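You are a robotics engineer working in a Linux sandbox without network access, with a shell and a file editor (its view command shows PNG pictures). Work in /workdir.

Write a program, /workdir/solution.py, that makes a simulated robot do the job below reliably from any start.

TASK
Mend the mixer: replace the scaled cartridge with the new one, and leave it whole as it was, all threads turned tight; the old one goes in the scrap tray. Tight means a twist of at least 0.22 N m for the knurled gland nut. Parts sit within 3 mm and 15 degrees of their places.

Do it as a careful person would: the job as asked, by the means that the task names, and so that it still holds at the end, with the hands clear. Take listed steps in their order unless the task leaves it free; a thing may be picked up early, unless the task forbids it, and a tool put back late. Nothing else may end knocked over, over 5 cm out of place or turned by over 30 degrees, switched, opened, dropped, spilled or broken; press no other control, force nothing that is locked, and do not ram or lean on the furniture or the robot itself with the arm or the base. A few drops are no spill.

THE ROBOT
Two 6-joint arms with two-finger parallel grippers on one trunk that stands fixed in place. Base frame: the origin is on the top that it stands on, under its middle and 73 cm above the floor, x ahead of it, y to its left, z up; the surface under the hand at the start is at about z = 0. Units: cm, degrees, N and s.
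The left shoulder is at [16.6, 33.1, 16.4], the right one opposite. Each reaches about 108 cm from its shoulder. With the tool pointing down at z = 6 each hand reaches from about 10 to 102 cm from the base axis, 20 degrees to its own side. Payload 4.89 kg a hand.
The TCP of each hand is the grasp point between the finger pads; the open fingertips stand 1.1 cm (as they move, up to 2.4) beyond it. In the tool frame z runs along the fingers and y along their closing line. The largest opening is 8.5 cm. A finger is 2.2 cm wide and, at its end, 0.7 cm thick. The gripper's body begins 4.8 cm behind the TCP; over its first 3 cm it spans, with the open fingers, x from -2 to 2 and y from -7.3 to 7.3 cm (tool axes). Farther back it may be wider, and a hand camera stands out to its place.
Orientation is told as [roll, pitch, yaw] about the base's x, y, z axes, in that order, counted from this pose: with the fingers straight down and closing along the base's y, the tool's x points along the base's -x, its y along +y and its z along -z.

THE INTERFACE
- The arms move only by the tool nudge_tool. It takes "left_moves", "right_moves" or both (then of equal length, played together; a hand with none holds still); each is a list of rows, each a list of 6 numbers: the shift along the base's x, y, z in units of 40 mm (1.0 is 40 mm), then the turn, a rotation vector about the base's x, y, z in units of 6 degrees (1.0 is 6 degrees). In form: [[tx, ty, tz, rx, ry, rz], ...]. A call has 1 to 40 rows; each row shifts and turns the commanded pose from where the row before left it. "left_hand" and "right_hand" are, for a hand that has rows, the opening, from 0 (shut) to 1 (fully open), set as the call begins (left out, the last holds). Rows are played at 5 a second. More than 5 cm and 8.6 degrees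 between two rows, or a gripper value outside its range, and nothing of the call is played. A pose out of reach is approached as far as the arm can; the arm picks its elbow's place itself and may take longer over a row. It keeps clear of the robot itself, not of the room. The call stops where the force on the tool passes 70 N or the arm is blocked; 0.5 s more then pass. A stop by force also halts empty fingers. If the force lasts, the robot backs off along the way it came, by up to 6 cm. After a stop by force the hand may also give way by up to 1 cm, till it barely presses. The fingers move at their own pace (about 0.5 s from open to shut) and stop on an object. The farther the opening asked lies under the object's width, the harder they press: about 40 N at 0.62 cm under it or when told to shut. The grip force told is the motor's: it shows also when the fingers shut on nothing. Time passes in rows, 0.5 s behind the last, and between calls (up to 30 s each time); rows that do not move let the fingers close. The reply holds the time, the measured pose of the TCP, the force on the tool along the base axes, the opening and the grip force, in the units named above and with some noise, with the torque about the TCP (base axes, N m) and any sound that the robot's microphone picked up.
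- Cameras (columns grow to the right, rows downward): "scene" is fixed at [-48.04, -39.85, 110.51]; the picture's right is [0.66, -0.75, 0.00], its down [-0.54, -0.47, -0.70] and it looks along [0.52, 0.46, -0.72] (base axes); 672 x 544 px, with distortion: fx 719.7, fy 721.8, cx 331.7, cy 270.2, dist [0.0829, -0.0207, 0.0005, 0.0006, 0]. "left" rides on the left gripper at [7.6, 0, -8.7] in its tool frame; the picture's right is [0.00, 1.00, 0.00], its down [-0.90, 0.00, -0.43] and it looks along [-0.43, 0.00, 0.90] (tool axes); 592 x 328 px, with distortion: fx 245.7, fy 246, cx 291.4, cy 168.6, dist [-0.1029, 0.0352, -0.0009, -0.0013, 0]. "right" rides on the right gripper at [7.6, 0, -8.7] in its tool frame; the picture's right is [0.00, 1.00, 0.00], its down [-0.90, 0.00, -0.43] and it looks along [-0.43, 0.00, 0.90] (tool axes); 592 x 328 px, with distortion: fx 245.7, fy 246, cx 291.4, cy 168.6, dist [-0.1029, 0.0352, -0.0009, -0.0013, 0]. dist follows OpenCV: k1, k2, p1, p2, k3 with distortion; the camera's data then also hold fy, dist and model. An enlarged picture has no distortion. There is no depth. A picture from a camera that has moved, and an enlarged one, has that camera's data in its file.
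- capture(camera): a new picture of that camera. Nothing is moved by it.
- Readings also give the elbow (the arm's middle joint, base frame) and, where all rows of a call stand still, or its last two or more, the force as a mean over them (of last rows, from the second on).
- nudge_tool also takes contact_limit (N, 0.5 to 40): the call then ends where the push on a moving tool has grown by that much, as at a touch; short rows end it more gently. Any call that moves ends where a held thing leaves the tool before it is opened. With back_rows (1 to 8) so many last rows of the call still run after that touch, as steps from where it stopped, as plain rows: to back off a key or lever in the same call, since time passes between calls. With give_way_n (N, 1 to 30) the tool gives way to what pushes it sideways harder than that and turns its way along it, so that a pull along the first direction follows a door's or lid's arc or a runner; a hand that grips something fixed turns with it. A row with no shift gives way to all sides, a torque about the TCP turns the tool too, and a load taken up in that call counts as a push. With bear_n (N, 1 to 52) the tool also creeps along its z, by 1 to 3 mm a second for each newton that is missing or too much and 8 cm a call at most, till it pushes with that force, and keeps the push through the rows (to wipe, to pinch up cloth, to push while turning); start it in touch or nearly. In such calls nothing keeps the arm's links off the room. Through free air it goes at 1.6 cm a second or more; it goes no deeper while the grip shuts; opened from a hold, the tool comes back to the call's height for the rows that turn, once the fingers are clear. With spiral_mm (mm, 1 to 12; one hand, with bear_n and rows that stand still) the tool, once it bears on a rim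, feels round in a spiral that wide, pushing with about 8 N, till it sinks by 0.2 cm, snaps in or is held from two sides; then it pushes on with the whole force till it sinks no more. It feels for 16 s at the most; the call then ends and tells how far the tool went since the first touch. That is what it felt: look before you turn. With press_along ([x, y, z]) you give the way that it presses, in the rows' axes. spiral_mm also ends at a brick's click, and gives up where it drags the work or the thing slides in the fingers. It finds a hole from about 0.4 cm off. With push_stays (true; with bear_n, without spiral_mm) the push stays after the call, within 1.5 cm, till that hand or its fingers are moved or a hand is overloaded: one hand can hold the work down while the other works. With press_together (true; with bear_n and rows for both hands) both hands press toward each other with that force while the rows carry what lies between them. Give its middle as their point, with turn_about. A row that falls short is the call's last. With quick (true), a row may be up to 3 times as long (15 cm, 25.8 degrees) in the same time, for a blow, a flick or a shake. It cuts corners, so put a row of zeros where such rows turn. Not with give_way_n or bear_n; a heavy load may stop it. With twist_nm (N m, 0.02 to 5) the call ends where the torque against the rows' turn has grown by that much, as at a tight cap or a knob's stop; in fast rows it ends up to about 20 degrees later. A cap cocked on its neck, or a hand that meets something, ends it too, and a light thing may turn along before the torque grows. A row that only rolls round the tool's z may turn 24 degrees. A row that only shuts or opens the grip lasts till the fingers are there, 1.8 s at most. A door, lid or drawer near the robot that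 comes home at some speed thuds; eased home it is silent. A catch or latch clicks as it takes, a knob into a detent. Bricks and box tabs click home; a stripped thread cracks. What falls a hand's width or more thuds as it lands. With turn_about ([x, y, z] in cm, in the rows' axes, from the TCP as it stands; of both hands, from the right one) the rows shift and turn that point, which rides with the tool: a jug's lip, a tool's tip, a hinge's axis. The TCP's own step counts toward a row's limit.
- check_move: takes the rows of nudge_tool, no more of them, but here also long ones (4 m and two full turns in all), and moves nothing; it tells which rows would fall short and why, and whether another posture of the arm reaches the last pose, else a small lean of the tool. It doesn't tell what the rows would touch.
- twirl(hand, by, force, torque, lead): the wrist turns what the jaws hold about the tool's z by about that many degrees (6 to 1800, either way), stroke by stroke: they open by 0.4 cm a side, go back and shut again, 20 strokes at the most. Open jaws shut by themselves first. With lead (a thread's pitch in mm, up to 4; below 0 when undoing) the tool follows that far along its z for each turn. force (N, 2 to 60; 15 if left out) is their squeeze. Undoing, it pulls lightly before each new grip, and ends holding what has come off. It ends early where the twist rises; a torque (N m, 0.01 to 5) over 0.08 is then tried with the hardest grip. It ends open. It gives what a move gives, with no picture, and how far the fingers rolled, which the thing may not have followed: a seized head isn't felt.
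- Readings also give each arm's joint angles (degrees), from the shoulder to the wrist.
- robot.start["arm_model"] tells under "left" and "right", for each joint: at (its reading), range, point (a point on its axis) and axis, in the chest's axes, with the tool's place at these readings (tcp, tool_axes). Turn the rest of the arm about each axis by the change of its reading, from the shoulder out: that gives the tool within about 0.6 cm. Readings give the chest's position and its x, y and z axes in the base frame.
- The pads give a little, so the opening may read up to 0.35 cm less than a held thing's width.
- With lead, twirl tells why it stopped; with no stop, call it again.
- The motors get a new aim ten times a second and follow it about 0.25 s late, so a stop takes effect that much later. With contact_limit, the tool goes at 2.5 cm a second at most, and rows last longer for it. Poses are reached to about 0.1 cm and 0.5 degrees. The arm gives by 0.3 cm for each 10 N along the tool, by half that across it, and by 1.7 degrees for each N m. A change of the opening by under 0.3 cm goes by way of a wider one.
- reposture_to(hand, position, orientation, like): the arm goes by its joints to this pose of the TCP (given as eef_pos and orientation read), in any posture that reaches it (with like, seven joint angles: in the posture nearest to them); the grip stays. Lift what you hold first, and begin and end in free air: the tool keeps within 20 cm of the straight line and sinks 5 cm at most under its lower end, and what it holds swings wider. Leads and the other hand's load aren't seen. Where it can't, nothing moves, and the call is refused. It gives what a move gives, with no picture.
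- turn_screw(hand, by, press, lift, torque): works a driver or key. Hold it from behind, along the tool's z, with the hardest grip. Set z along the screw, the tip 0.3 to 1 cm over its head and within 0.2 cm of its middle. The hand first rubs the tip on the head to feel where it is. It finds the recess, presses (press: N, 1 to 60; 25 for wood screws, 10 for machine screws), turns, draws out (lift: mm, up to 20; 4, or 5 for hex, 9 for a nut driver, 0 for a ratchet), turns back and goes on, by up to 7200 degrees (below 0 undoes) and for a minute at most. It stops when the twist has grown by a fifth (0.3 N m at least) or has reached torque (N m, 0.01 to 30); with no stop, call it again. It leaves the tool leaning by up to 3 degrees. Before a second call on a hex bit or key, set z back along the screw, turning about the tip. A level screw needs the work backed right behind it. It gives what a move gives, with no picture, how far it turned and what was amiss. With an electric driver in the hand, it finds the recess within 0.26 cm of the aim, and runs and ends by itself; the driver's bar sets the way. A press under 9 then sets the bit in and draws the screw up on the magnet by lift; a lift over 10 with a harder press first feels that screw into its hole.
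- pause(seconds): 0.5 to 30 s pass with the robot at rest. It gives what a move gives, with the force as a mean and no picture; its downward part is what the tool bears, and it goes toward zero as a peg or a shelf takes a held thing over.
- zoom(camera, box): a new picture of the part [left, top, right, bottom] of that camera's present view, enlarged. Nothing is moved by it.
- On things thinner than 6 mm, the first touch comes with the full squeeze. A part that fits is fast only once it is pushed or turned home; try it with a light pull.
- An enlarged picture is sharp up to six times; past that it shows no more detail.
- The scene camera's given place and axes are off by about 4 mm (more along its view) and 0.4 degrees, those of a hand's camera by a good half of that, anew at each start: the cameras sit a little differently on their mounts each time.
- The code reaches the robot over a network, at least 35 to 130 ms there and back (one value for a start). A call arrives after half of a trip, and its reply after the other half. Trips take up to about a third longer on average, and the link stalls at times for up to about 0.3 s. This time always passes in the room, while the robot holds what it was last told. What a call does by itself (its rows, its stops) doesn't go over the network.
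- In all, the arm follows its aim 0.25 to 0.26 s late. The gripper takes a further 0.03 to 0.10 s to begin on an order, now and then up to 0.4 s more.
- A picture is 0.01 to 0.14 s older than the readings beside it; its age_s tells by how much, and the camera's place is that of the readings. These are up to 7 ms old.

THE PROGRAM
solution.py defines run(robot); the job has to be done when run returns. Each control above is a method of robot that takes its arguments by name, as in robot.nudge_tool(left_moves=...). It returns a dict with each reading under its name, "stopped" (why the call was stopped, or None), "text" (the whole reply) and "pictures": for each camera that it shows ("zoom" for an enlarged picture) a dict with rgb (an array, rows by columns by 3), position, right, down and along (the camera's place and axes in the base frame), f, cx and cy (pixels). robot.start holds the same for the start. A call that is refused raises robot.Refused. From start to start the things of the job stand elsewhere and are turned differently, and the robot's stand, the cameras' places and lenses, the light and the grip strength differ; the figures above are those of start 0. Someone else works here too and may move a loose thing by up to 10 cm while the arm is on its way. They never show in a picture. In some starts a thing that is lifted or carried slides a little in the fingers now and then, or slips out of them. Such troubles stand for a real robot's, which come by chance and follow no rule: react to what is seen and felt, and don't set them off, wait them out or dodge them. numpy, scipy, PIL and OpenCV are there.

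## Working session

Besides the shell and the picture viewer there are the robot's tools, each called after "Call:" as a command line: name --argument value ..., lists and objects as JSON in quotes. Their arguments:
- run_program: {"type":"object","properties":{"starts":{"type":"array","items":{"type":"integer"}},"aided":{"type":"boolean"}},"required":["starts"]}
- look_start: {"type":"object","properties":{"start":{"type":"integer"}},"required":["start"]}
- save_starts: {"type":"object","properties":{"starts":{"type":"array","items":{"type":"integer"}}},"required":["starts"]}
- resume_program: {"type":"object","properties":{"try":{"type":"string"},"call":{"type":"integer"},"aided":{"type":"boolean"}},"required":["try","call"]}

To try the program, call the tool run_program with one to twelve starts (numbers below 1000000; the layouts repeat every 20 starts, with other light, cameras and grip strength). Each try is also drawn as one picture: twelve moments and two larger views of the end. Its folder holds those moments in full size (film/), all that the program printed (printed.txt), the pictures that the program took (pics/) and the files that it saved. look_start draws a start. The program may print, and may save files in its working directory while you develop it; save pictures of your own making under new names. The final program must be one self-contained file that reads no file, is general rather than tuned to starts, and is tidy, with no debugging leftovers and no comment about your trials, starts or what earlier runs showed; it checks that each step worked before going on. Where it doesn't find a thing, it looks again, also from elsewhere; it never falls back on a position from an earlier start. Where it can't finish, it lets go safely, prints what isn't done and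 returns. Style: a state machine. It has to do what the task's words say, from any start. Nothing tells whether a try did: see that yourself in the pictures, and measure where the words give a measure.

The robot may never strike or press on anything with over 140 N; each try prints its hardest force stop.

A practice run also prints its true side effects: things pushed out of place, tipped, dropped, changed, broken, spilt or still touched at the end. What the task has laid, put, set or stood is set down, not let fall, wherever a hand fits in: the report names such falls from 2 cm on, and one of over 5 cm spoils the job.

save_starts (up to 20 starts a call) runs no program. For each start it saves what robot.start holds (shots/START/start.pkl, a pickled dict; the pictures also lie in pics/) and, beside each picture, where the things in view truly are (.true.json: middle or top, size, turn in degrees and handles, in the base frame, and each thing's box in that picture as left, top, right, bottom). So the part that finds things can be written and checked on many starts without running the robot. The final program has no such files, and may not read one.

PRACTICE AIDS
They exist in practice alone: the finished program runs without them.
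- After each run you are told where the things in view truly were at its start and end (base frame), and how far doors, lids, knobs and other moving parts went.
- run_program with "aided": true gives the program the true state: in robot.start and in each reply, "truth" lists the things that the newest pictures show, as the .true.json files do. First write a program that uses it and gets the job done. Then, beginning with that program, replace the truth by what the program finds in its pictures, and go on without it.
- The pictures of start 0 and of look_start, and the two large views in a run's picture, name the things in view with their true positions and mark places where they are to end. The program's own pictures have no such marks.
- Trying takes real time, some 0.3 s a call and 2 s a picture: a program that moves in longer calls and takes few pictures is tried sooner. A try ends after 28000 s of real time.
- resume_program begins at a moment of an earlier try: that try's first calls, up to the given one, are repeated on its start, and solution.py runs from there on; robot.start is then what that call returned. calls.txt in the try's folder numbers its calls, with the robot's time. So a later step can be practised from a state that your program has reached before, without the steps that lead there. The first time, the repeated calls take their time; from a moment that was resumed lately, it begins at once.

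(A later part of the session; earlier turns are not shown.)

```bash
cd /workdir; for s in 1 4 8; do grep -a "check " runs/022_start$s/log.txt | grep -ao "row [0-9]*: [a-z' ]*" | sed 's/row [0-9]*: //' | sort | uniq -c | sort -rn | head -4; done; awk '/SEARCH lever-tab 1/,/APPROACH dome-tab/' runs/022_start1/log.txt | cut -c1-200 | awk '/check right/{n++; if(n%150==1)print; next}{print}'
```

```text
   1331 joint 
    146 the arm would meet the other arm
     88 the arm would meet the robot's body
     88 the arm is stretched
    428 joint 
    108 the arm would meet the other arm
      4 the arm is stretched
    807 joint 
    520 the arm would meet the other arm
     85 the arm is stretched
     15 the arm would meet the robot's body
## SEARCH lever-tab 1 t 75.5
63 nudge {moves: 3, hand: 1.0} t=76.8 p=[23.87, 23.96, 24.13] o=[0.5, -0.2, -0.1] F=[0.3, -0.4, -0.5] T=0.0 w=8.52 gf=0.0 
64 capture search_lever-tab
65 zoom search_lever-tab
##    find_resting lever 0.87 foot [21.54 20.94  1.27] tilt 87 yaw -33 | err [-0.04 -0.11 -0.16] tilt 90 dyaw -86 (1.8s)
66 zoom search_lever-tab
##    find_resting lever 0.84 foot [21.53 20.96  1.27] tilt 87 yaw -33 | err [-0.05 -0.09 -0.1 ] tilt 90 dyaw -86 (2.3s)
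## APPROACH lever-tab 2 t 76.8
68 nudge {moves: 10, hand: 1.0} t=84.2 p=[18.81, 20.19, 16.04] o=[0.3, -30.0, 56.5] F=[-0.3, -0.3, 0.9] T=0.04 w=8.52 gf=0.1 
69 nudge {moves: 3} t=85.4 p=[18.83, 20.2, 8.92] o=[0.3, -30.0, 56.5] F=[-1.0, 0.1, -0.1] T=0.01 w=8.52 gf=0.1 
70 zoom approach_lever-tab
##    refit lever 0.69 foot [21.55 20.96  1.29] tilt 88 yaw -33 | err [-0.03 -0.08 -0.1 ] tilt 90 dyaw -86 (0.1s)
71 nudge {moves: 4, hand: 0.99} t=87.0 p=[18.77, 20.14, 6.14] o=[0.3, -29.9, 56.5] F=[-0.3, -0.2, -0.9] T=-0.04 w=8.52 gf=0.0 
72 zoom approach_lever-tab
##    refit lever 0.65 foot [21.51 20.92  1.3 ] tilt 89 yaw -34 | err [-0.07 -0.12 -0.1 ] tilt 90 dyaw -87 (0.2s)
## GRIP lever-tab 2 t 87.0
73 nudge {moves: 1, hand: 0.99} t=88.1 p=[18.78, 20.15, 6.18] o=[0.3, -30.0, 56.5] F=[0.7, 0.4, 0.0] T=0.02 w=8.52 gf=0.1 
74 nudge {moves: 14, contact_limit: 6} t=91.5 p=[18.76, 20.26, 2.06] o=[0.3, -29.9, 56.5] F=[0.0, 0.2, 0.7] T=0.0 w=8.52 gf=0.0 
75 nudge {moves: 1, hand: 0.0} t=93.6 p=[18.76, 20.25, 2.09] o=[0.0, -30.0, 56.5] F=[0.6, -0.8, 0.5] T=0.0 w=6.51 gf=33.6 
## LIFT lever-tab 2 t 93.6
76 nudge {moves: 5} t=95.2 p=[18.67, 20.18, 3.54] o=[0.1, -30.0, 56.5] F=[-0.7, -0.1, -0.7] T=0.0 w=6.51 gf=33.9 
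77 nudge {moves: 9} t=97.7 p=[18.77, 20.23, 16.14] o=[0.1, -30.0, 56.5] F=[0.4, -1.0, -0.3] T=0.01 w=6.51 gf=33.7 
78 zoom lift_lever-tab
##    find_in_hand lever 0.61 foot [21.55 20.89 15.34] tilt 89 yaw -34 | err [-0.03 -0.11 -0.03] tilt 90 dyaw -87 (0.1s)
## SET_DOWN lever-tab 2 t 97.7
   check right hand would fall short: row 5, 6, 7 (row 5: joint 3 at its end (1 is at the shoulder); short by 0.7 cm and 10.0 degrees; no clear posture reaches the last 
   check right hand would fall short: row 5, 6, 7 (row 5: joint 3 at its end (1 is at the shoulder); short by 1.2 cm and 14.0 degrees; no clear posture reaches the last 
   check right hand would fall short: row 5, 6, 7 (row 5: joint 3 at its end (1 is at the shoulder); short by 1.9 cm and 19.0 degrees; no clear posture reaches the last 
   check right hand would fall short: row 5, 6, 7 (row 5: joint 3 at its end (1 is at the shoulder); short by 3.4 cm and 23.0 degrees; no clear posture reaches the last 
   check right hand would fall short: row 4, 5, 6, 7 (row 4: joint 3 at its end (1 is at the shoulder); short by 0.4 cm and 2.0 degrees; no clear posture reaches the las
   check right hand would fall short: row 9 (row 9: the arm would meet the other arm; short by 9.6 cm and 0.0 degrees; no clear posture reaches the last pose from here; 
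   check right hand would fall short: row 4, 5, 6, 7 (row 4: joint 3 at its end (1 is at the shoulder); short by 1.8 cm and 8.0 degrees; no clear posture reaches the las
1060 nudge {moves: 25} t=209.4 p=[33.11, -17.78, 16.08] o=[0.1, 58.7, -89.5] F=[0.0, -0.4, -1.0] T=0.02 w=6.51 gf=33.8 
1061 capture set_down_lever-tab
1062 zoom set_down_lever-tab
##    find_in_hand lever 0.55 foot [ 31.13 -17.04  13.96] tilt 2 yaw -171 | err [0.07 0.06 0.07] tilt 1 dyaw 2 (0.1s)
1063 nudge {moves: 8} t=212.1 p=[33.01, -17.74, 4.13] o=[0.1, 58.6, -89.4] F=[-0.1, 0.4, -1.0] T=0.0 w=6.51 gf=33.3 
1064 nudge {moves: 5, contact_limit: 5} t=213.7 p=[32.88, -17.76, 2.74] o=[0.0, 58.6, -89.4] F=[-1.0, 0.5, -0.9] T=-0.02 w=6.51 gf=33.9 
1065 nudge {moves: 18, contact_limit: 4} t=215.5 p=[33.04, -17.75, 2.23] o=[0.1, 58.6, -89.4] F=[-0.4, -0.6, 0.9] T=0.01 w=6.51 gf=33.2 stopped in row 6 (right hand): CONTACT
## RELEASE lever-tab 1 t 215.5
1066 nudge {moves: 1, hand: 0.99} t=216.5 p=[32.93, -17.8, 2.22] o=[0.0, 58.6, -89.4] F=[-0.1, -0.7, -0.2] T=0.0 w=8.51 gf=0.1 
1067 nudge {moves: 4} t=217.9 p=[32.95, -17.83, 8.3] o=[0.1, 58.5, -89.5] F=[0.1, 0.6, 0.5] T=0.02 w=8.51 gf=0.1 
## CHECK lever-tab 1 t 217.9
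1068 zoom check_lever-tab
##    refit lever 0.75 foot [ 30.97 -17.01   0.11] tilt 2 yaw -173 | err [-0.08 -0.05  0.02] tilt 0 dyaw 0 (0.2s)
## APPROACH dome-tab 1 t 217.9
```

```bash
cd /workdir; awk '/FORCED DROP lever/,/APPROACH dome-tab/' runs/022_start2/log.txt | cut -c1-180 | grep -v "check right" | head -100
```

```text
## FORCED DROP lever [34.19 14.5  15.98]
## RECOVER lever-tab 1 t 67.2
58 nudge {moves: 1, hand: 0.54} t=68.2 p=[34.19, 14.51, 15.99] o=[0.1, 0.1, 0.0] F=[0.6, 0.6, -0.7] T=-0.01 w=4.62 gf=0.1 
59 nudge {moves: 1} t=69.0 p=[34.19, 14.51, 15.99] o=[0.1, 0.1, 0.0] F=[0.4, 0.2, 0.3] T=0.0 w=4.62 gf=0.1 
60 pause {seconds: 2} t=71.5 p=[34.19, 14.51, 15.99] o=[0.1, 0.1, 0.0] F=[0.3, 0.9, 0.4] T=0.0 w=4.62 gf=0.1 
## SEARCH lever-tab 1 t 71.5
62 nudge {moves: 2, hand: 1.0} t=72.6 p=[34.24, 14.22, 23.97] o=[0.2, 0.0, 0.0] F=[-0.3, 0.8, -0.7] T=-0.02 w=8.51 gf=0.0 
63 capture search_lever-tab
64 zoom search_lever-tab
##    find_resting lever 0.77 foot [27.87 -5.54  2.14] tilt 180 yaw 121 | err [ 0.18  0.11 -0.03] tilt 180 dyaw -178 (1.6s)
## APPROACH lever-tab 2 t 72.6
66 nudge {moves: 7, hand: 1.0} t=76.4 p=[28.11, -7.91, 15.89] o=[-0.1, -30.4, 31.6] F=[1.5, 0.2, -0.8] T=-0.04 w=8.51 gf=0.1 
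67 nudge {moves: 3} t=77.6 p=[28.15, -7.71, 9.17] o=[-0.3, -30.1, 31.5] F=[-0.1, -0.1, 0.4] T=0.03 w=8.51 gf=0.2 
68 zoom approach_lever-tab
##    refit lever 0.73 foot [27.66 -5.66  2.14] tilt 180 yaw 117 | err [-0.17 -0.08 -0.03] tilt 180 dyaw 178 (0.2s)
69 nudge {moves: 5, hand: 0.99} t=79.4 p=[27.9, -7.87, 5.56] o=[-0.3, -29.9, 26.7] F=[0.3, 0.3, 0.9] T=0.02 w=8.51 gf=0.0 
70 zoom approach_lever-tab
##    refit lever 0.63 foot [27.67 -5.68  2.14] tilt 180 yaw 115 | err [-0.21 -0.12 -0.03] tilt 180 dyaw 176 (0.2s)
## GRIP lever-tab 2 t 79.4
71 nudge {moves: 1, hand: 0.99} t=80.5 p=[27.84, -7.83, 5.57] o=[-0.3, -29.9, 25.2] F=[-0.4, 0.7, -0.6] T=-0.02 w=8.51 gf=0.0 
72 nudge {moves: 12, contact_limit: 6} t=83.5 p=[27.91, -7.77, 2.25] o=[-0.3, -29.9, 25.2] F=[-0.6, 0.6, -0.7] T=-0.02 w=8.51 gf=0.0 
73 nudge {moves: 1, hand: 0.0} t=85.0 p=[27.8, -7.83, 2.62] o=[0.0, -30.3, 25.1] F=[-3.2, -2.9, 12.9] T=-0.01 w=2.57 gf=40.2 
74 nudge {moves: 1, hand: 0.99} t=87.0 p=[27.78, -7.83, 2.6] o=[0.0, -30.1, 25.1] F=[0.3, 0.4, -0.9] T=0.04 w=8.48 gf=0.1 
75 nudge {moves: 6} t=88.8 p=[27.82, -7.84, 8.18] o=[0.0, -30.1, 25.1] F=[0.0, 0.5, 0.7] T=0.03 w=8.48 gf=0.1 
## SEARCH lever-tab 2 t 88.8
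77 nudge {moves: 4} t=90.3 p=[27.93, -7.85, 15.99] o=[0.0, -30.1, 25.1] F=[0.4, 0.3, 0.1] T=0.03 w=8.48 gf=0.0 
78 nudge {moves: 8, hand: 1.0} t=92.4 p=[27.63, -5.69, 24.01] o=[-0.2, -0.1, 65.1] F=[-0.4, 0.3, -0.4] T=-0.02 w=8.48 gf=0.1 
79 capture search_lever-tab
80 zoom search_lever-tab
##    find_resting lever 0.84 foot [29.24 -7.13  2.14] tilt 180 yaw 142 | err [ 0.06  0.08 -0.03] tilt 180 dyaw -178 (1.8s)
81 zoom search_lever-tab
##    find_resting lever 0.84 foot [29.24 -7.14  2.14] tilt 180 yaw 142 | err [ 0.06  0.07 -0.03] tilt 180 dyaw -178 (2.0s)
82 zoom search_lever-tab
##    find_resting lever 0.54 foot [-1.06 -0.87  2.14] tilt 180 yaw 17 | err [-33.61   6.98  -0.03] tilt 180 dyaw 57 (1.8s)
## APPROACH lever-tab 3 t 92.4
84 nudge {moves: 5, hand: 1.0} t=100.2 p=[30.35, -8.82, 15.92] o=[0.1, -29.9, 51.7] F=[-0.3, 0.8, -0.4] T=0.0 w=8.48 gf=0.1 
85 nudge {moves: 3} t=101.4 p=[30.35, -8.79, 9.21] o=[0.0, -30.1, 51.7] F=[1.3, 1.1, -1.1] T=0.01 w=8.48 gf=0.0 
86 zoom approach_lever-tab
##    refit lever 0.72 foot [29.19 -7.26  2.14] tilt 180 yaw 138 | err [-0.07 -0.14 -0.03] tilt 180 dyaw 178 (0.1s)
87 nudge {moves: 5, hand: 0.99} t=103.2 p=[30.16, -9.03, 5.52] o=[0.1, -30.0, 48.1] F=[0.6, -0.1, -0.1] T=0.03 w=8.48 gf=0.2 
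88 zoom approach_lever-tab
##    refit lever 0.68 foot [29.19 -7.23  2.14] tilt 180 yaw 137 | err [-0.09 -0.15 -0.03] tilt 180 dyaw 177 (0.2s)
## GRIP lever-tab 3 t 103.2
89 nudge {moves: 1, hand: 0.99} t=104.2 p=[30.14, -9.02, 5.49] o=[0.1, -30.1, 46.8] F=[0.9, 0.1, -0.3] T=0.04 w=8.48 gf=0.0 
90 nudge {moves: 12, contact_limit: 6} t=107.2 p=[30.17, -8.94, 2.2] o=[0.1, -30.0, 46.8] F=[0.1, -0.4, 0.7] T=0.01 w=8.48 gf=0.1 
91 nudge {moves: 1, hand: 0.0} t=108.6 p=[30.19, -9.04, 2.21] o=[0.1, -30.1, 46.8] F=[-0.7, -0.7, 0.0] T=-0.03 w=6.48 gf=41.1 
## LIFT lever-tab 2 t 108.6
92 nudge {moves: 5} t=110.2 p=[30.17, -9.01, 3.7] o=[0.1, -30.0, 46.8] F=[0.2, -0.6, -0.6] T=-0.02 w=6.48 gf=41.1 
93 nudge {moves: 9} t=112.6 p=[30.13, -9.05, 16.07] o=[0.1, -30.0, 46.8] F=[0.4, -0.3, -1.6] T=-0.01 w=6.48 gf=40.5 
94 zoom lift_lever-tab
##    find_in_hand lever 0.54 foot [29.17 -7.25 15.98] tilt 179 yaw 136 | err [-0.15 -0.18 -0.01] tilt 179 dyaw 176 (0.1s)
## SET_DOWN lever-tab 2 t 112.6
96 nudge {moves: 24} t=118.4 p=[34.91, 4.95, 16.07] o=[-0.5, 59.7, -89.7] F=[0.4, 0.2, -0.1] T=0.0 w=6.44 gf=39.8 
97 capture set_down_lever-tab
98 zoom set_down_lever-tab
##    find_in_hand lever 0.55 foot [36.84  5.07 15.4 ] tilt 90 yaw 0 | err [0.   0.03 0.32] tilt 90 dyaw 95 (0.1s)
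99 nudge {moves: 9} t=121.2 p=[34.97, 4.82, 3.87] o=[-0.5, 59.6, -90.2] F=[0.0, -0.1, -0.4] T=-0.01 w=6.44 gf=39.5 
100 nudge {moves: 5, contact_limit: 5} t=122.8 p=[34.89, 4.91, 2.55] o=[-0.5, 59.6, -90.1] F=[-0.5, 0.1, -0.1] T=-0.01 w=6.44 gf=39.7 
101 nudge {moves: 18, contact_limit: 4} t=124.7 p=[34.92, 4.91, 2.07] o=[-0.4, 59.7, -90.0] F=[0.0, 0.6, 0.7] T=0.0 w=6.44 gf=39.9 stopped in row 7 (right hand): CONTACT
## RELEASE lever-tab 1 t 124.7
102 nudge {moves: 1, hand: 0.99} t=125.7 p=[34.92, 4.91, 2.06] o=[-0.4, 59.7, -90.0] F=[-0.1, -0.3, 1.2] T=-0.01 w=8.51 gf=0.0 
103 nudge {moves: 4} t=127.1 p=[34.91, 4.88, 8.08] o=[-0.4, 59.7, -90.1] F=[-0.3, 0.0, 0.2] T=0.01 w=8.51 gf=0.2 
## CHECK lever-tab 1 t 127.1
104 zoom check_lever-tab
##    refit lever 0.68 foot [36.73  5.04  1.37] tilt 89 yaw -2 | err [0.04 0.07 0.16] tilt 90 dyaw 85 (0.2s)
## APPROACH lever-tab 4 t 127.1
106 nudge {moves: 4} t=128.8 p=[35.01, 4.86, 16.09] o=[-0.5, 59.7, -90.1] F=[0.5, -0.8, -0.2] T=-0.01 w=8.51 gf=0.0 
107 nudge {moves: 9, hand: 1.0} t=131.1 p=[34.86, 6.63, 15.99] o=[0.0, -0.2, -91.5] F=[-0.4, 0.4, 1.0] T=0.02 w=8.51 gf=0.0 
108 nudge {moves: 3} t=132.3 p=[34.89, 6.61, 8.89] o=[0.0, -0.1, -91.5] F=[-0.4, 0.4, 0.1] T=-0.01 w=8.51 gf=0.0 
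109 zoom approach_lever-tab
##    refit lever 0.58 foot [36.75  5.06  1.38] tilt 89 yaw -0 | err [0.02 0.04 0.25] tilt 90 dyaw 87 (0.2s)
110 nudge {moves: 4, hand: 0.99} t=133.9 p=[34.87, 6.62, 6.14] o=[-0.1, -0.2, -90.5] F=[0.9, -0.5, 0.2] T=0.02 w=8.51 gf=0.1 
111 zoom approach_lever-tab
##    refit lever 0.58 foot [36.71  5.1   1.35] tilt 87 yaw -1 | err [0.01 0.1  0.02] tilt 90 dyaw 86 (0.1s)
## GRIP lever-tab 4 t 133.9
112 nudge {moves: 1, hand: 0.99} t=135.0 p=[34.86, 6.61, 6.15] o=[-0.1, -0.2, -90.5] F=[0.0, -0.5, -0.4] T=-0.01 w=8.51 gf=0.0 
113 nudge {moves: 15, contact_limit: 6} t=138.6 p=[34.74, 6.61, 1.92] o=[-0.1, -0.2, -90.5] F=[-0.1, 0.2, -0.1] T=-0.03 w=8.51 gf=0.1 
114 nudge {moves: 1, hand: 0.0} t=140.0 p=[34.74, 6.61, 1.97] o=[0.0, -0.1, -90.5] F=[-0.4, 0.2, 2.6] T=0.0 w=6.51 gf=40.8 
## LIFT lever-tab 3 t 140.0
115 nudge {moves: 5} t=141.6 p=[34.88, 6.62, 3.4] o=[-0.1, -0.2, -90.5] F=[-0.7, 0.2, -1.3] T=0.0 w=6.51 gf=40.7 
116 nudge {moves: 9} t=144.0 p=[34.86, 6.57, 16.07] o=[-0.1, -0.2, -90.5] F=[0.8, -0.5, -1.3] T=0.0 w=6.51 gf=40.7 
117 zoom lift_lever-tab
##    find_in_hand lever 0.59 foot [36.82  5.05 15.42] tilt 87 yaw -0 | err [ 0.01  0.13 -0.01] tilt 90 dyaw 90 (0.1s)
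## SET_DOWN lever-tab 3 t 144.0
119 nudge {moves: 13} t=147.5 p=[33.52, 3.93, 16.02] o=[0.0, 0.0, -0.6] F=[-0.2, 0.3, 0.1] T=0.0 w=6.51 gf=40.4 
120 capture set_down_lever-tab
121 zoom set_down_lever-tab
##    find_in_hand lever 0.55 foot [35.05  5.89 15.35] tilt 87 yaw 89 | err [-0.05 -0.01  0.02] tilt 90 dyaw 88 (0.2s)
122 nudge {moves: 8} t=150.1 p=[33.48, 3.94, 4.07] o=[0.0, -0.1, -0.2] F=[0.0, 0.1, 0.1] T=0.02 w=6.51 gf=40.5 
123 nudge {moves: 5, contact_limit: 5} t=151.7 p=[33.46, 4.02, 2.6] o=[0.0, 0.0, -0.2] F=[-0.6, -0.2, -1.3] T=0.0 w=6.51 gf=40.4 
124 nudge {moves: 18, contact_limit: 4} t=153.9 p=[33.51, 4.0, 1.97] o=[0.0, 0.0, -0.2] F=[-0.1, -0.7, 0.5] T=0.02 w=6.51 gf=41.0 stopped in row 8 (right hand): CONTACT
## RELEASE lever-tab 2 t 153.9
125 nudge {moves: 1, hand: 0.99} t=154.9 p=[33.51, 4.0, 1.96] o=[0.0, 0.0, -0.2] F=[0.0, 0.5, -0.6] T=0.01 w=8.48 gf=0.1 
126 nudge {moves: 4} t=156.3 p=[33.53, 3.97, 7.94] o=[0.0, -0.1, -0.2] F=[0.1, -1.1, 0.3] T=-0.02 w=8.48 gf=0.1 
## CHECK lever-tab 2 t 156.3
127 zoom check_lever-tab
##    refit lever 0.72 foot [35.02  5.98  1.31] tilt 87 yaw 89 | err [-0.07  0.08 -0.1 ] tilt 90 dyaw 86 (0.2s)
## APPROACH lever-tab 5 t 156.3
129 nudge {moves: 4} t=158.0 p=[33.6, 3.89, 16.02] o=[0.1, -0.1, -0.2] F=[-0.8, 0.2, -0.9] T=-0.03 w=8.48 gf=0.2 
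130 nudge {moves: 5, hand: 1.0} t=159.6 p=[32.96, 4.1, 16.11] o=[-0.2, -29.7, -0.2] F=[0.0, 0.6, 0.3] T=-0.01 w=8.48 gf=0.2 
```

```bash
cd /workdir; ls; wc -l src/*.py dev/*.py; cat dev/build.sh; cat src/10_geometry.py src/20_shapes.py
```

```text
dev
pics
runs
shots
solution.py
src
start0
    83 src/10_geometry.py
   112 src/20_shapes.py
   170 src/30_vision.py
    72 src/33_room.py
   168 src/35_finding.py
   186 src/40_arm.py
   498 src/50_job.py
    25 dev/ba.py
    70 dev/base.py
    21 dev/cam.py
    24 dev/data.py
    18 dev/drop.py
    23 dev/e1.py
    28 dev/e10.py
    44 dev/e11.py
    20 dev/e12.py
    28 dev/e2.py
    42 dev/e3.py
    13 dev/e4.py
    31 dev/e5.py
    44 dev/e6.py
    32 dev/e7.py
    28 dev/e8.py
    35 dev/e9.py
     4 dev/ed.py
    33 dev/geo1.py
    34 dev/geo2.py
    87 dev/harness.py
    27 dev/lib.py
    11 dev/mont.py
   193 dev/p1.py
   181 dev/p2.py
    20 dev/probe.py
    22 dev/sh.py
     9 dev/slides.py
    13 dev/t_cal.py
    22 dev/t_cls.py
    28 dev/t_col.py
    36 dev/t_find.py
    15 dev/t_hand.py
     6 dev/t_mix.py
    16 dev/t_on.py
    17 dev/t_sur.py
    30 dev/tune.py
  2619 total
#!/bin/bash
# build.sh [final | dev | drop FILE]
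cd /workdir
cat src/*.py > solution.py
if [ "$1" = drop ]; then cat $2 >> solution.py; fi
if [ "$1" != final ]; then cat dev/harness.py >> solution.py; fi
python3 -c "import ast;ast.parse(open('solution.py').read())" && python3 -m pyflakes solution.py 2>/dev/null; wc -l solution.py
"""Mend the mixer: strip it, change its cartridge and build it up again.

Lengths are in cm, angles in degrees, poses are 4 x 4 matrices in the base frame.
"""
import itertools
import math
import re
from collections import Counter
from dataclasses import dataclass, replace
from enum import Enum
from functools import cached_property

import cv2
import numpy as np
from scipy.optimize import least_squares
from scipy.spatial.transform import Rotation

UP = np.array([0., 0., 1.])


# ---------------------------------------------------------------- geometry

def turn(axes, *angles):
    return Rotation.from_euler(axes, angles if len(angles) > 1 else angles[0], degrees=True).as_matrix()


def frame(position=(0, 0, 0), rotation=np.eye(3)):
    pose = np.eye(4)
    pose[:3, :3], pose[:3, 3] = rotation, position
    return pose


def apply(pose, points):
    return np.asarray(points, float) @ pose[:3, :3].T + pose[:3, 3]


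def inverse(pose):
    return np.linalg.inv(pose)


def unit(vectors):
    vectors = np.asarray(vectors, float)
    return vectors / (np.linalg.norm(vectors, axis=-1, keepdims=True) + 1e-12)


def wrap(angle, period=360.):
    return (angle + period / 2) % period - period / 2


def bearing(vector):
    return math.degrees(math.atan2(vector[1], vector[0]))


def towards(angle):
    return np.array([math.cos(math.radians(angle)), math.sin(math.radians(angle)), 0.])


def angle_between(a, b):
    return math.degrees(math.acos(np.clip(unit(a) @ unit(b), -1, 1)))


def at_height(point, z):
    return np.array([point[0], point[1], z], float)


def apart(a, b):
    """Distance between two points as seen from above."""
    return math.hypot(a[0] - b[0], a[1] - b[1])


def grid(xs, ys):
    x, y = np.meshgrid(xs, ys, indexing='ij')
    return np.stack([x, y, np.zeros(x.shape)], -1)


def corners(low, high):
    return np.array(list(itertools.product(*zip(low, high))), float)


def prism(radius, top):
    return np.array([radius * towards(angle) + z * UP for angle in range(0, 360, 30) for z in (0, top)])


# ---------------------------------------------------------------- shapes

class Shape:
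    """A turned body with blocks on it, which knows the edges that a camera sees of it.

    profile: (radius, height) corners, anticlockwise; blocks: (middle, size) pairs;
    marks: (radius, height) of circles painted on faces that look up.
    """
    CELL, FACETS, SPACING = .02, 60, .15

    def __init__(self, profile=(), blocks=(), marks=()):
        self.profile = np.array(profile, float).reshape(-1, 2)
        self.blocks = [(np.array(middle, float), np.array(size, float) / 2) for middle, size in blocks]
        edges = [*self._turned_edges(), *self._block_edges(), *(self._circle(mark, (0, 1), (0, 1), True) for mark in marks)]
        self.points, self.tangents, self.left, self.right, self.sharp = (np.concatenate(column) for column in zip(*edges))
        self.low, self.high = self.points.min(0), self.points.max(0)
        self.section = np.zeros((600, 200), np.uint8)
        if len(self.profile):
            cv2.fillPoly(self.section, [np.int32(self.profile / self.CELL + (0, 10))], 1)
            self.section = cv2.erode(self.section, np.ones((5, 5)))

    def _revolve(self, vector, shift=0.):
        angles = (np.arange(self.FACETS) + shift) * 2 * np.pi / self.FACETS
        return np.c_[vector[0] * np.cos(angles), vector[0] * np.sin(angles), np.full(self.FACETS, vector[1])]

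    def _circle(self, corner, left, right, sharp):
        along = self._revolve(corner, .5) - self._revolve(corner, -.5)
        return self._revolve(corner), along, self._revolve(left), self._revolve(right), np.full(self.FACETS, sharp)

    def _turned_edges(self):
        sides = np.roll(self.profile, -1, 0) - self.profile
        normals = unit(sides[:, ::-1] * (1, -1))
        for i, (corner, side, normal) in enumerate(zip(self.profile, sides, normals)):
            if corner[0] > 0:
                yield self._circle(corner, normals[i - 1], normal, normals[i - 1] @ normal < .75)
            if abs(normal[0]) > .5 and corner[0] > 0:
                count = math.ceil(np.linalg.norm(side) / self.SPACING)
                for k in range(count):
                    yield (self._revolve(corner + side * (k + .5) / count), self._revolve(side / count),
                           self._revolve(normal, -.5), self._revolve(normal, .5), np.zeros(self.FACETS, bool))

    def _block_edges(self):
        for middle, half in self.blocks:
            for a, b, c in (np.roll(np.eye(3), k, 0) for k in range(3)):
                count = int(np.clip(2 * (half @ a) / self.SPACING, 2, 40))
                steps = (2 * np.arange(count)[:, None] + 1) / count - 1
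                for left, right in ((b, c), (b, -c), (-b, c), (-b, -c)):
                    yield (middle + half * (steps * a + left + right),
                           *(np.tile(v, (count, 1)) for v in (2 * half * a / count, left, right)), np.ones(count, bool))

    def holds(self, points):
        rows = np.clip(points[..., 2] / self.CELL + 10, 0, len(self.section) - 1).astype(int)
        columns = np.minimum(np.hypot(points[..., 0], points[..., 1]) / self.CELL, self.section.shape[1] - 1).astype(int)
        inside = self.section[rows, columns] > 0
        for middle, half in self.blocks:
            inside |= (np.abs(points - middle) < half - 2 * self.CELL).all(-1)
        return inside

    def hides(self, pose, points, eye, depth=6.):
        """Which points have this shape within some depth before them, as seen from the eye."""
        local = inverse(pose)
        points, eye = apply(local, points), apply(local, eye)
        steps = depth * np.linspace(0, 1, 36)[:, None] ** 1.6
        return self.holds(points[:, None] + steps * unit(eye - points)[:, None]).any(1)

    def outline(self, pose, eye):
        """Points and tangents of the edges seen from the eye."""
        sight = apply(inverse(pose), eye) - self.points
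        left, right = (sight * self.left).sum(1) > 0, (sight * self.right).sum(1) > 0
        chosen = (left != right) | (self.sharp & left)
        points, tangents = apply(pose, self.points[chosen]), self.tangents[chosen] @ pose[:3, :3].T
        seen = ~self.hides(pose, points, eye)
        return points[seen], tangents[seen]


def shoulder(radius, top, rounding):
    """The corners of a rounded upper rim."""
    return [(radius - rounding * (1 - math.cos(a)), top - rounding * (1 - math.sin(a))) for a in np.linspace(0, np.pi / 2, 5)]


def disc(radius):
    return Shape(marks=[(radius, 0)])


@dataclass(frozen=True)
class Kind:
    """What is known of a part. Its own frame has the origin on the axis at its foot, and z up the axis."""
    name: str
    shape: Shape
    colour: str
    seat: float         # height of its foot in the mixer
    hold: float         # height of the TCP over its foot when it is held
    width: float        # the opening that holds it
    period: int         # it looks the same after this turn about its axis; 0: after any
    rests: tuple = ()   # the other ways in which it can lie on a level, as tilt and turn about its axis
    waist: tuple = ()   # the point between the pads, and the opening, with which it is taken when it lies


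BODY = Shape([(1.27, .8), (2.4, .8), (2.4, 5), (1.6, 5), (1.6, 6.3), (1.27, 6.3)])
CARTRIDGE = Shape([(0, 0), (1.24, 0), (1.24, 3.17), (.77, 3.17), (.77, 5.05), (0, 5.05)],
                  [((0, 0, 5.7), (.56, .85, 1.4)), ((0, 0, 1.81), (.49, 3.08, .58))])
OLD = Kind('scaled cartridge', CARTRIDGE, 'cream', 4., 5.9, 1.6, 180, ((90, 0), (90, 45), (90, -45), (105, 0)), ((0, 0, 4.6), 1.6))
NEW = Kind('new cartridge', CARTRIDGE, 'blue', 4., 5.9, 1.6, 180, OLD.rests, OLD.waist)
RING = Kind('pressure ring', Shape([(.85, 0), (1.48, 0), (1.48, .76), (.85, .76)]), 'pale', 7.2, 2.45, 2.9, 0)
NUT = Kind('gland nut', Shape([(1.7, 0), (2.03, 0), (2.03, 2.85), (1.89, 2.99), (.89, 2.99), (.89, 2.72), (1.7, 2.72)]),
           'brass', 5.4, 3.05, 4.05, 0, ((90, 0), (180, 0)), ((0, 0, 1.7), 4.05))
DOME = Kind('dome', Shape([(2.13, 0), (2.39, 0), *shoulder(2.39, 3.9, .56), (.94, 3.9), (.94, 3.6), (1.7, 3.6), (2.13, 3.1)]),
            'pale', 5., 3.5, 4.7, 0, NUT.rests, ((0, 0, 1.9), 4.7))
LEVER = Kind('lever', Shape([(0, 0), (1.29, 0), *shoulder(1.29, 2.11, .17), (0, 2.11)], [((-3.1, 0, 1.65), (4.1, 1.4, .4))], [(.47, 2.14)]),
             'pale', 9., 2.55, 2.6, 360, ((90, 97), (90, -97), (180, 0)), ((-1.93, 0, 1.55), 6.45))
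```

```bash
cd /workdir; cat src/30_vision.py src/33_room.py
```

```text
# ---------------------------------------------------------------- pictures

FINGERTIPS = ((0, 1., 2.6, 4.7, 6.5, 8.5), (2.4, 2.43, 2.39, 2.16, 1.77, 1.1))
HAND_CAMERA = frame((7.55, 0, -8.68), turn('YZ', -25.5, 90))
# Bounds of the tints, counted from the tint of the table.
COLOURS = {'table': ((-.1, -.12, -9), (.1, .12, 9)),
           'red': ((.4, -.35, -9), (9, 9, 9)),
           'blue': ((-9, .4, -9), (.12, 9, 9)),
           'brass': ((.2, -9, -9), (.8, -.4, 9)),
           'cream': ((.2, -.4, -.5), (.45, 0, 9)),
           'pale': ((.12, -.05, -.15), (.4, .35, 9)),
           'dark': ((.1, .08, -9), (.4, .35, -.05))}


def fingertip(opening):
    """How far the fingertips stand beyond the TCP."""
    return float(np.interp(opening, *FINGERTIPS))


def tint(rgb):
    """Red over green, blue over green and brightness, as logarithms."""
    logs = np.log(np.asarray(rgb, np.float32) + 6)
    return np.stack([logs[..., 0] - logs[..., 1], logs[..., 2] - logs[..., 1], logs.mean(-1)], -1)


def sample(image, pixels):
    pixels = np.asarray(pixels, np.float32)
    flat = pixels.reshape(-1, pixels.shape[-2], 2)
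    return cv2.remap(image, flat, None, cv2.INTER_LINEAR).reshape(pixels.shape[:-1] + image.shape[2:])


@dataclass
class Camera:
    """What is learnt of the hand camera: its pose in the tool frame, and the tint that it gives the table."""
    mount: np.ndarray
    table: np.ndarray = None


class View:
    """A picture of the hand camera, freed of distortion, with the pose of the tool that took it."""

    def __init__(self, picture, camera, tool, opening):
        self.f, self.middle = picture['f'], np.array([picture['cx'], picture['cy']])
        self.camera, self.tool, self.opening, self.rgb = camera, tool, opening, picture['rgb']
        self.remount(camera.mount)
        if 'dist' in picture:
            lens = lambda fy: np.array([[self.f, 0, self.middle[0]], [0, fy, self.middle[1]], [0, 0, 1]])
            self.rgb = cv2.undistort(self.rgb, lens(picture['fy']), np.array(picture['dist'], float), None, lens(self.f))
        self.size = np.array(self.rgb.shape[1::-1])
        self._blurred = {}

    def remount(self, mount):
        camera = self.tool @ mount
        self.eye, self.axes = camera[:3, 3], camera[:3, :3]

    def project(self, points):
        local = (points - self.eye) @ self.axes
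        return self.middle + self.f * local[..., :2] / np.maximum(local[..., 2:], .1)

    def scale(self, point):
        """Pixels to the cm at a point."""
        return self.f / max((point - self.eye) @ self.axes[:, 2], .1)

    def on_level(self, pixels, z):
        local = (np.asarray(pixels, float) - self.middle) / self.f
        rays = local @ self.axes[:, :2].T + self.axes[:, 2]
        return self.eye + rays * (z - self.eye[2]) / np.minimum(rays[..., 2:], -.05)

    def shows(self, points):
        """Which points lie in the picture and not behind the fingers."""
        pixels = self.project(points)
        inside = ((pixels > 3) & (pixels < self.size - 4)).all(-1)
        local = inverse(self.tool)
        eye = apply(local, self.eye)
        rays = apply(local, points) - eye
        share = 1 / np.maximum(1, np.maximum(rays[..., 2] / (fingertip(self.opening) + .1 - eye[2]), rays[..., 0] / (-1.2 - eye[0])))
        passing = eye + rays * share[..., None]
        return inside & ~((passing[..., 0] < 1.25) & (np.abs(passing[..., 1]) > self.opening / 2 - .03))

    @cached_property
    def tints(self):
        return tint(cv2.GaussianBlur(self.rgb.astype(np.float32), (0, 0), 1.))

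    def coloured(self, colour):
        """A mask of the pixels that have a colour."""
        low, high = COLOURS[colour] + self.camera.table
        return ((self.tints > low) & (self.tints < high)).all(-1).astype(np.float32)

    @cached_property
    def edges(self):
        """Thin edges: each pixel holds strength * (cos, sin) of twice the direction across its edge."""
        image = cv2.GaussianBlur(self.rgb.astype(np.float32), (0, 0), 1.)
        image /= cv2.GaussianBlur(image.mean(2), (0, 0), 12)[..., None] + 25
        dx, dy = cv2.Sobel(image, -1, 1, 0) / 8, cv2.Sobel(image, -1, 0, 1) / 8
        best = np.argmax(dx * dx + dy * dy, 2)[..., None]
        dx, dy = np.take_along_axis(dx, best, 2)[..., 0], np.take_along_axis(dy, best, 2)[..., 0]
        size = np.hypot(dx, dy) + 1e-6
        faint = max(2.5 * float(np.median(size)), .006)
        thin = cv2.Canny(np.int16(dx * 1e4), np.int16(dy * 1e4), faint * 1e4, faint * 1.6e4, L2gradient=True) > 0
        strength = thin / (size * (size + faint))
        return np.dstack([(dx * dx - dy * dy) * strength, 2 * dx * dy * strength])

    def edge_strength(self, pixels, normals, blur):
        """Near 1 where an edge with that normal runs through the pixel, 0 where none is within the blur."""
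        if blur not in self._blurred:
            self._blurred[blur] = cv2.GaussianBlur(self.edges, (0, 0), blur) * np.float32(blur * math.sqrt(2 * np.pi))
        found = sample(self._blurred[blur], pixels)
        x, y = normals[..., 0], normals[..., 1]
        return np.clip(found[..., 0] * (x * x - y * y) + found[..., 1] * 2 * x * y, 0, 1)

    def outline(self, shape, pose, others=()):
        """A shape's edges in this picture: points, pixels, normals and the share of each in the whole outline."""
        points, tangents = shape.outline(pose, self.eye)
        along = self.project(points + tangents) - self.project(points)
        lengths = np.linalg.norm(along, axis=1)
        shown = self.shows(points)
        for other in others:
            shown &= ~other[0].hides(other[1], points, self.eye)
        shares = lengths[shown] / max(lengths[shown].sum(), .6 * lengths.sum(), 1e-6)
        return points[shown], self.project(points[shown]), unit(along[shown, ::-1] * (1, -1)), shares


def match(shape, pose, view, others=()):
    """How much of a shape's outline the picture bears out, from 0 to 1."""
    points, pixels, normals, shares = view.outline(shape, pose, others)
    return float(view.edge_strength(pixels, normals, 1.5) @ shares) if len(points) else 0.


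def sweep(shape, pose, view, shifts, blur):
    """The rough match of a shape at each of some shifts from a pose."""
    points, _, normals, shares = view.outline(shape, pose)
    if len(points) < 8:
        return np.zeros(len(shifts))
    every = math.ceil(len(points) / 120)
    pixels = view.project(points[::every] + shifts[:, None])
    return view.edge_strength(pixels, normals[::every], blur) @ shares[::every] * every


def settle(shape, pose, views, freedom, reach=.15, axes=np.eye(3), others=()):
    """Draws a shape's outline onto the edges within reach of it.

    freedom: how far the pose may be off, as three shifts along and three turns about the axes.
    """
    slack = np.array(freedom, float) * np.repeat([1, np.pi / 180], 3)
    used = np.zeros(6)
    steps = np.linspace(-2.5, 2.5, 21)
    for progress in np.r_[np.linspace(0, 1, 8), 1, 1]:
        pivot = apply(pose, (0, 0, (shape.low[2] + shape.high[2]) / 2))
        normal_matrix, pull = np.eye(6), -used
        for view in views:
            points, pixels, normals, shares = view.outline(shape, pose, others)
            if len(points) < 8:
                continue
            blur = max(reach * view.scale(pivot), 1.5) ** (1 - progress) * 1.5 ** progress
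            found = view.edge_strength(pixels[:, None] + blur * steps[:, None] * normals[:, None], normals[:, None], .8)
            found = found * np.exp(-steps ** 2 / 2)
            weights = 150 * shares * np.minimum(found.sum(1) * blur / 8, 1) / blur ** 2
            offsets = blur * (found @ steps) / (found.sum(1) + 1e-6)
            depth = (points - view.eye) @ view.axes[:, 2]
            slope = np.c_[view.f * normals, -((pixels - view.middle) * normals).sum(1)] @ view.axes.T / depth[:, None]
            jacobian = np.c_[slope @ axes, np.cross(points - pivot, slope) @ axes] * slack
            normal_matrix = normal_matrix + jacobian.T @ (jacobian * weights[:, None])
            pull = pull + jacobian.T @ (weights * offsets)
        step = np.linalg.solve(normal_matrix, pull)
        used = used + step
        shift, spin = (step * slack).reshape(2, 3) @ axes.T
        pose = frame(pivot + shift, Rotation.from_rotvec(spin).as_matrix()) @ frame(-pivot) @ pose
    return pose


# ---------------------------------------------------------------- the room

PLATE, TRAY, LEAFLET = (10., 14., .8), (12., 10., 2.5), (19.3, 42., 26.5)
TRAY_FLOOR = .4


class Solid:
    """The convex hull of something that stands on the table."""
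    WAYS = np.array([turn('ZY', around, -up)[:, 0] for around in range(0, 360, 15) for up in (0, 20, 45, 70, 90)])

    def __init__(self, pose, points):
        self.points = apply(pose, points)
        self.ways = self.WAYS @ turn('z', bearing(pose[:3, 0])).T
        self.extent = (self.points @ self.ways.T).max(0)

    def distance(self, points):
        return (points @ self.ways.T - self.extent).max(-1)

    def shadow(self, view, border=0):
        """A mask of what it hides in a picture."""
        mask = np.zeros(view.size[::-1], np.uint8)
        pixels = view.project(self.points[(self.points - view.eye) @ view.axes[:, 2] > 1])
        if len(pixels):
            cv2.fillConvexPoly(mask, cv2.convexHull(np.int32(pixels)), 1)
        return cv2.dilate(mask, np.ones((2 * border + 1,) * 2))


def block(size):
    return corners((-size[0] / 2, -size[1] / 2, 0), (size[0] / 2, size[1] / 2, size[2]))


def beyond(pose, size, points):
    """How far points lie outside a rectangle on the table; below 0 inside it."""
    return (np.abs(apply(inverse(pose), points)) - np.divide(size, 2))[..., :2].max(-1)


class Room:
    """Where things were last seen, and where the table is bare."""

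    def __init__(self, bare, mixer, tray, leaflet):
        self.bare, self.mixer, self.tray, self.leaflet = bare, mixer, tray, leaflet
        self.parts = {}

    def seat(self, kind):
        return self.mixer @ frame(kind.seat * UP)

    def on_mixer(self, pose):
        return apart(pose[:3, 3], self.mixer[:3, 3]) < 1.5 and pose[2, 3] > 3

    def in_tray(self, point):
        return beyond(self.tray, TRAY, point) < -.3

    def level(self, point):
        """The height at which something rests there."""
        return PLATE[2] if beyond(self.mixer, PLATE, point) < 0 else TRAY_FLOOR if self.in_tray(point) else 0.

    def leaflet_solid(self):
        tent = block(LEAFLET)
        tent[tent[:, 2] > 0, 0] = 0
        return Solid(self.leaflet, tent)

    def tall_things(self, but=None):
        fixed = [self.leaflet_solid(), Solid(self.mixer, np.r_[prism(2.5, 5), prism(1.7, 6.4)]),
                 Solid(self.mixer, corners((-9.6, -.9, 2.5), (0, .9, 4.5))), Solid(frame(), prism(4.5, 12))]
        return fixed + [Solid(pose, kind.shape.points) for kind, pose in self.parts.items() if kind is not but]

    def things(self, but=None):
        walls = [Solid(self.tray, corners(low, high) * flip) for flip in ((1, 1, 1), (-1, -1, 1))
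                 for low, high in (((5.6, -5, 0), (6, 5, TRAY[2])), ((-6, 4.6, 0), (6, 5, TRAY[2])))]
        return self.tall_things(but) + walls + [Solid(self.mixer, block(PLATE))]
```

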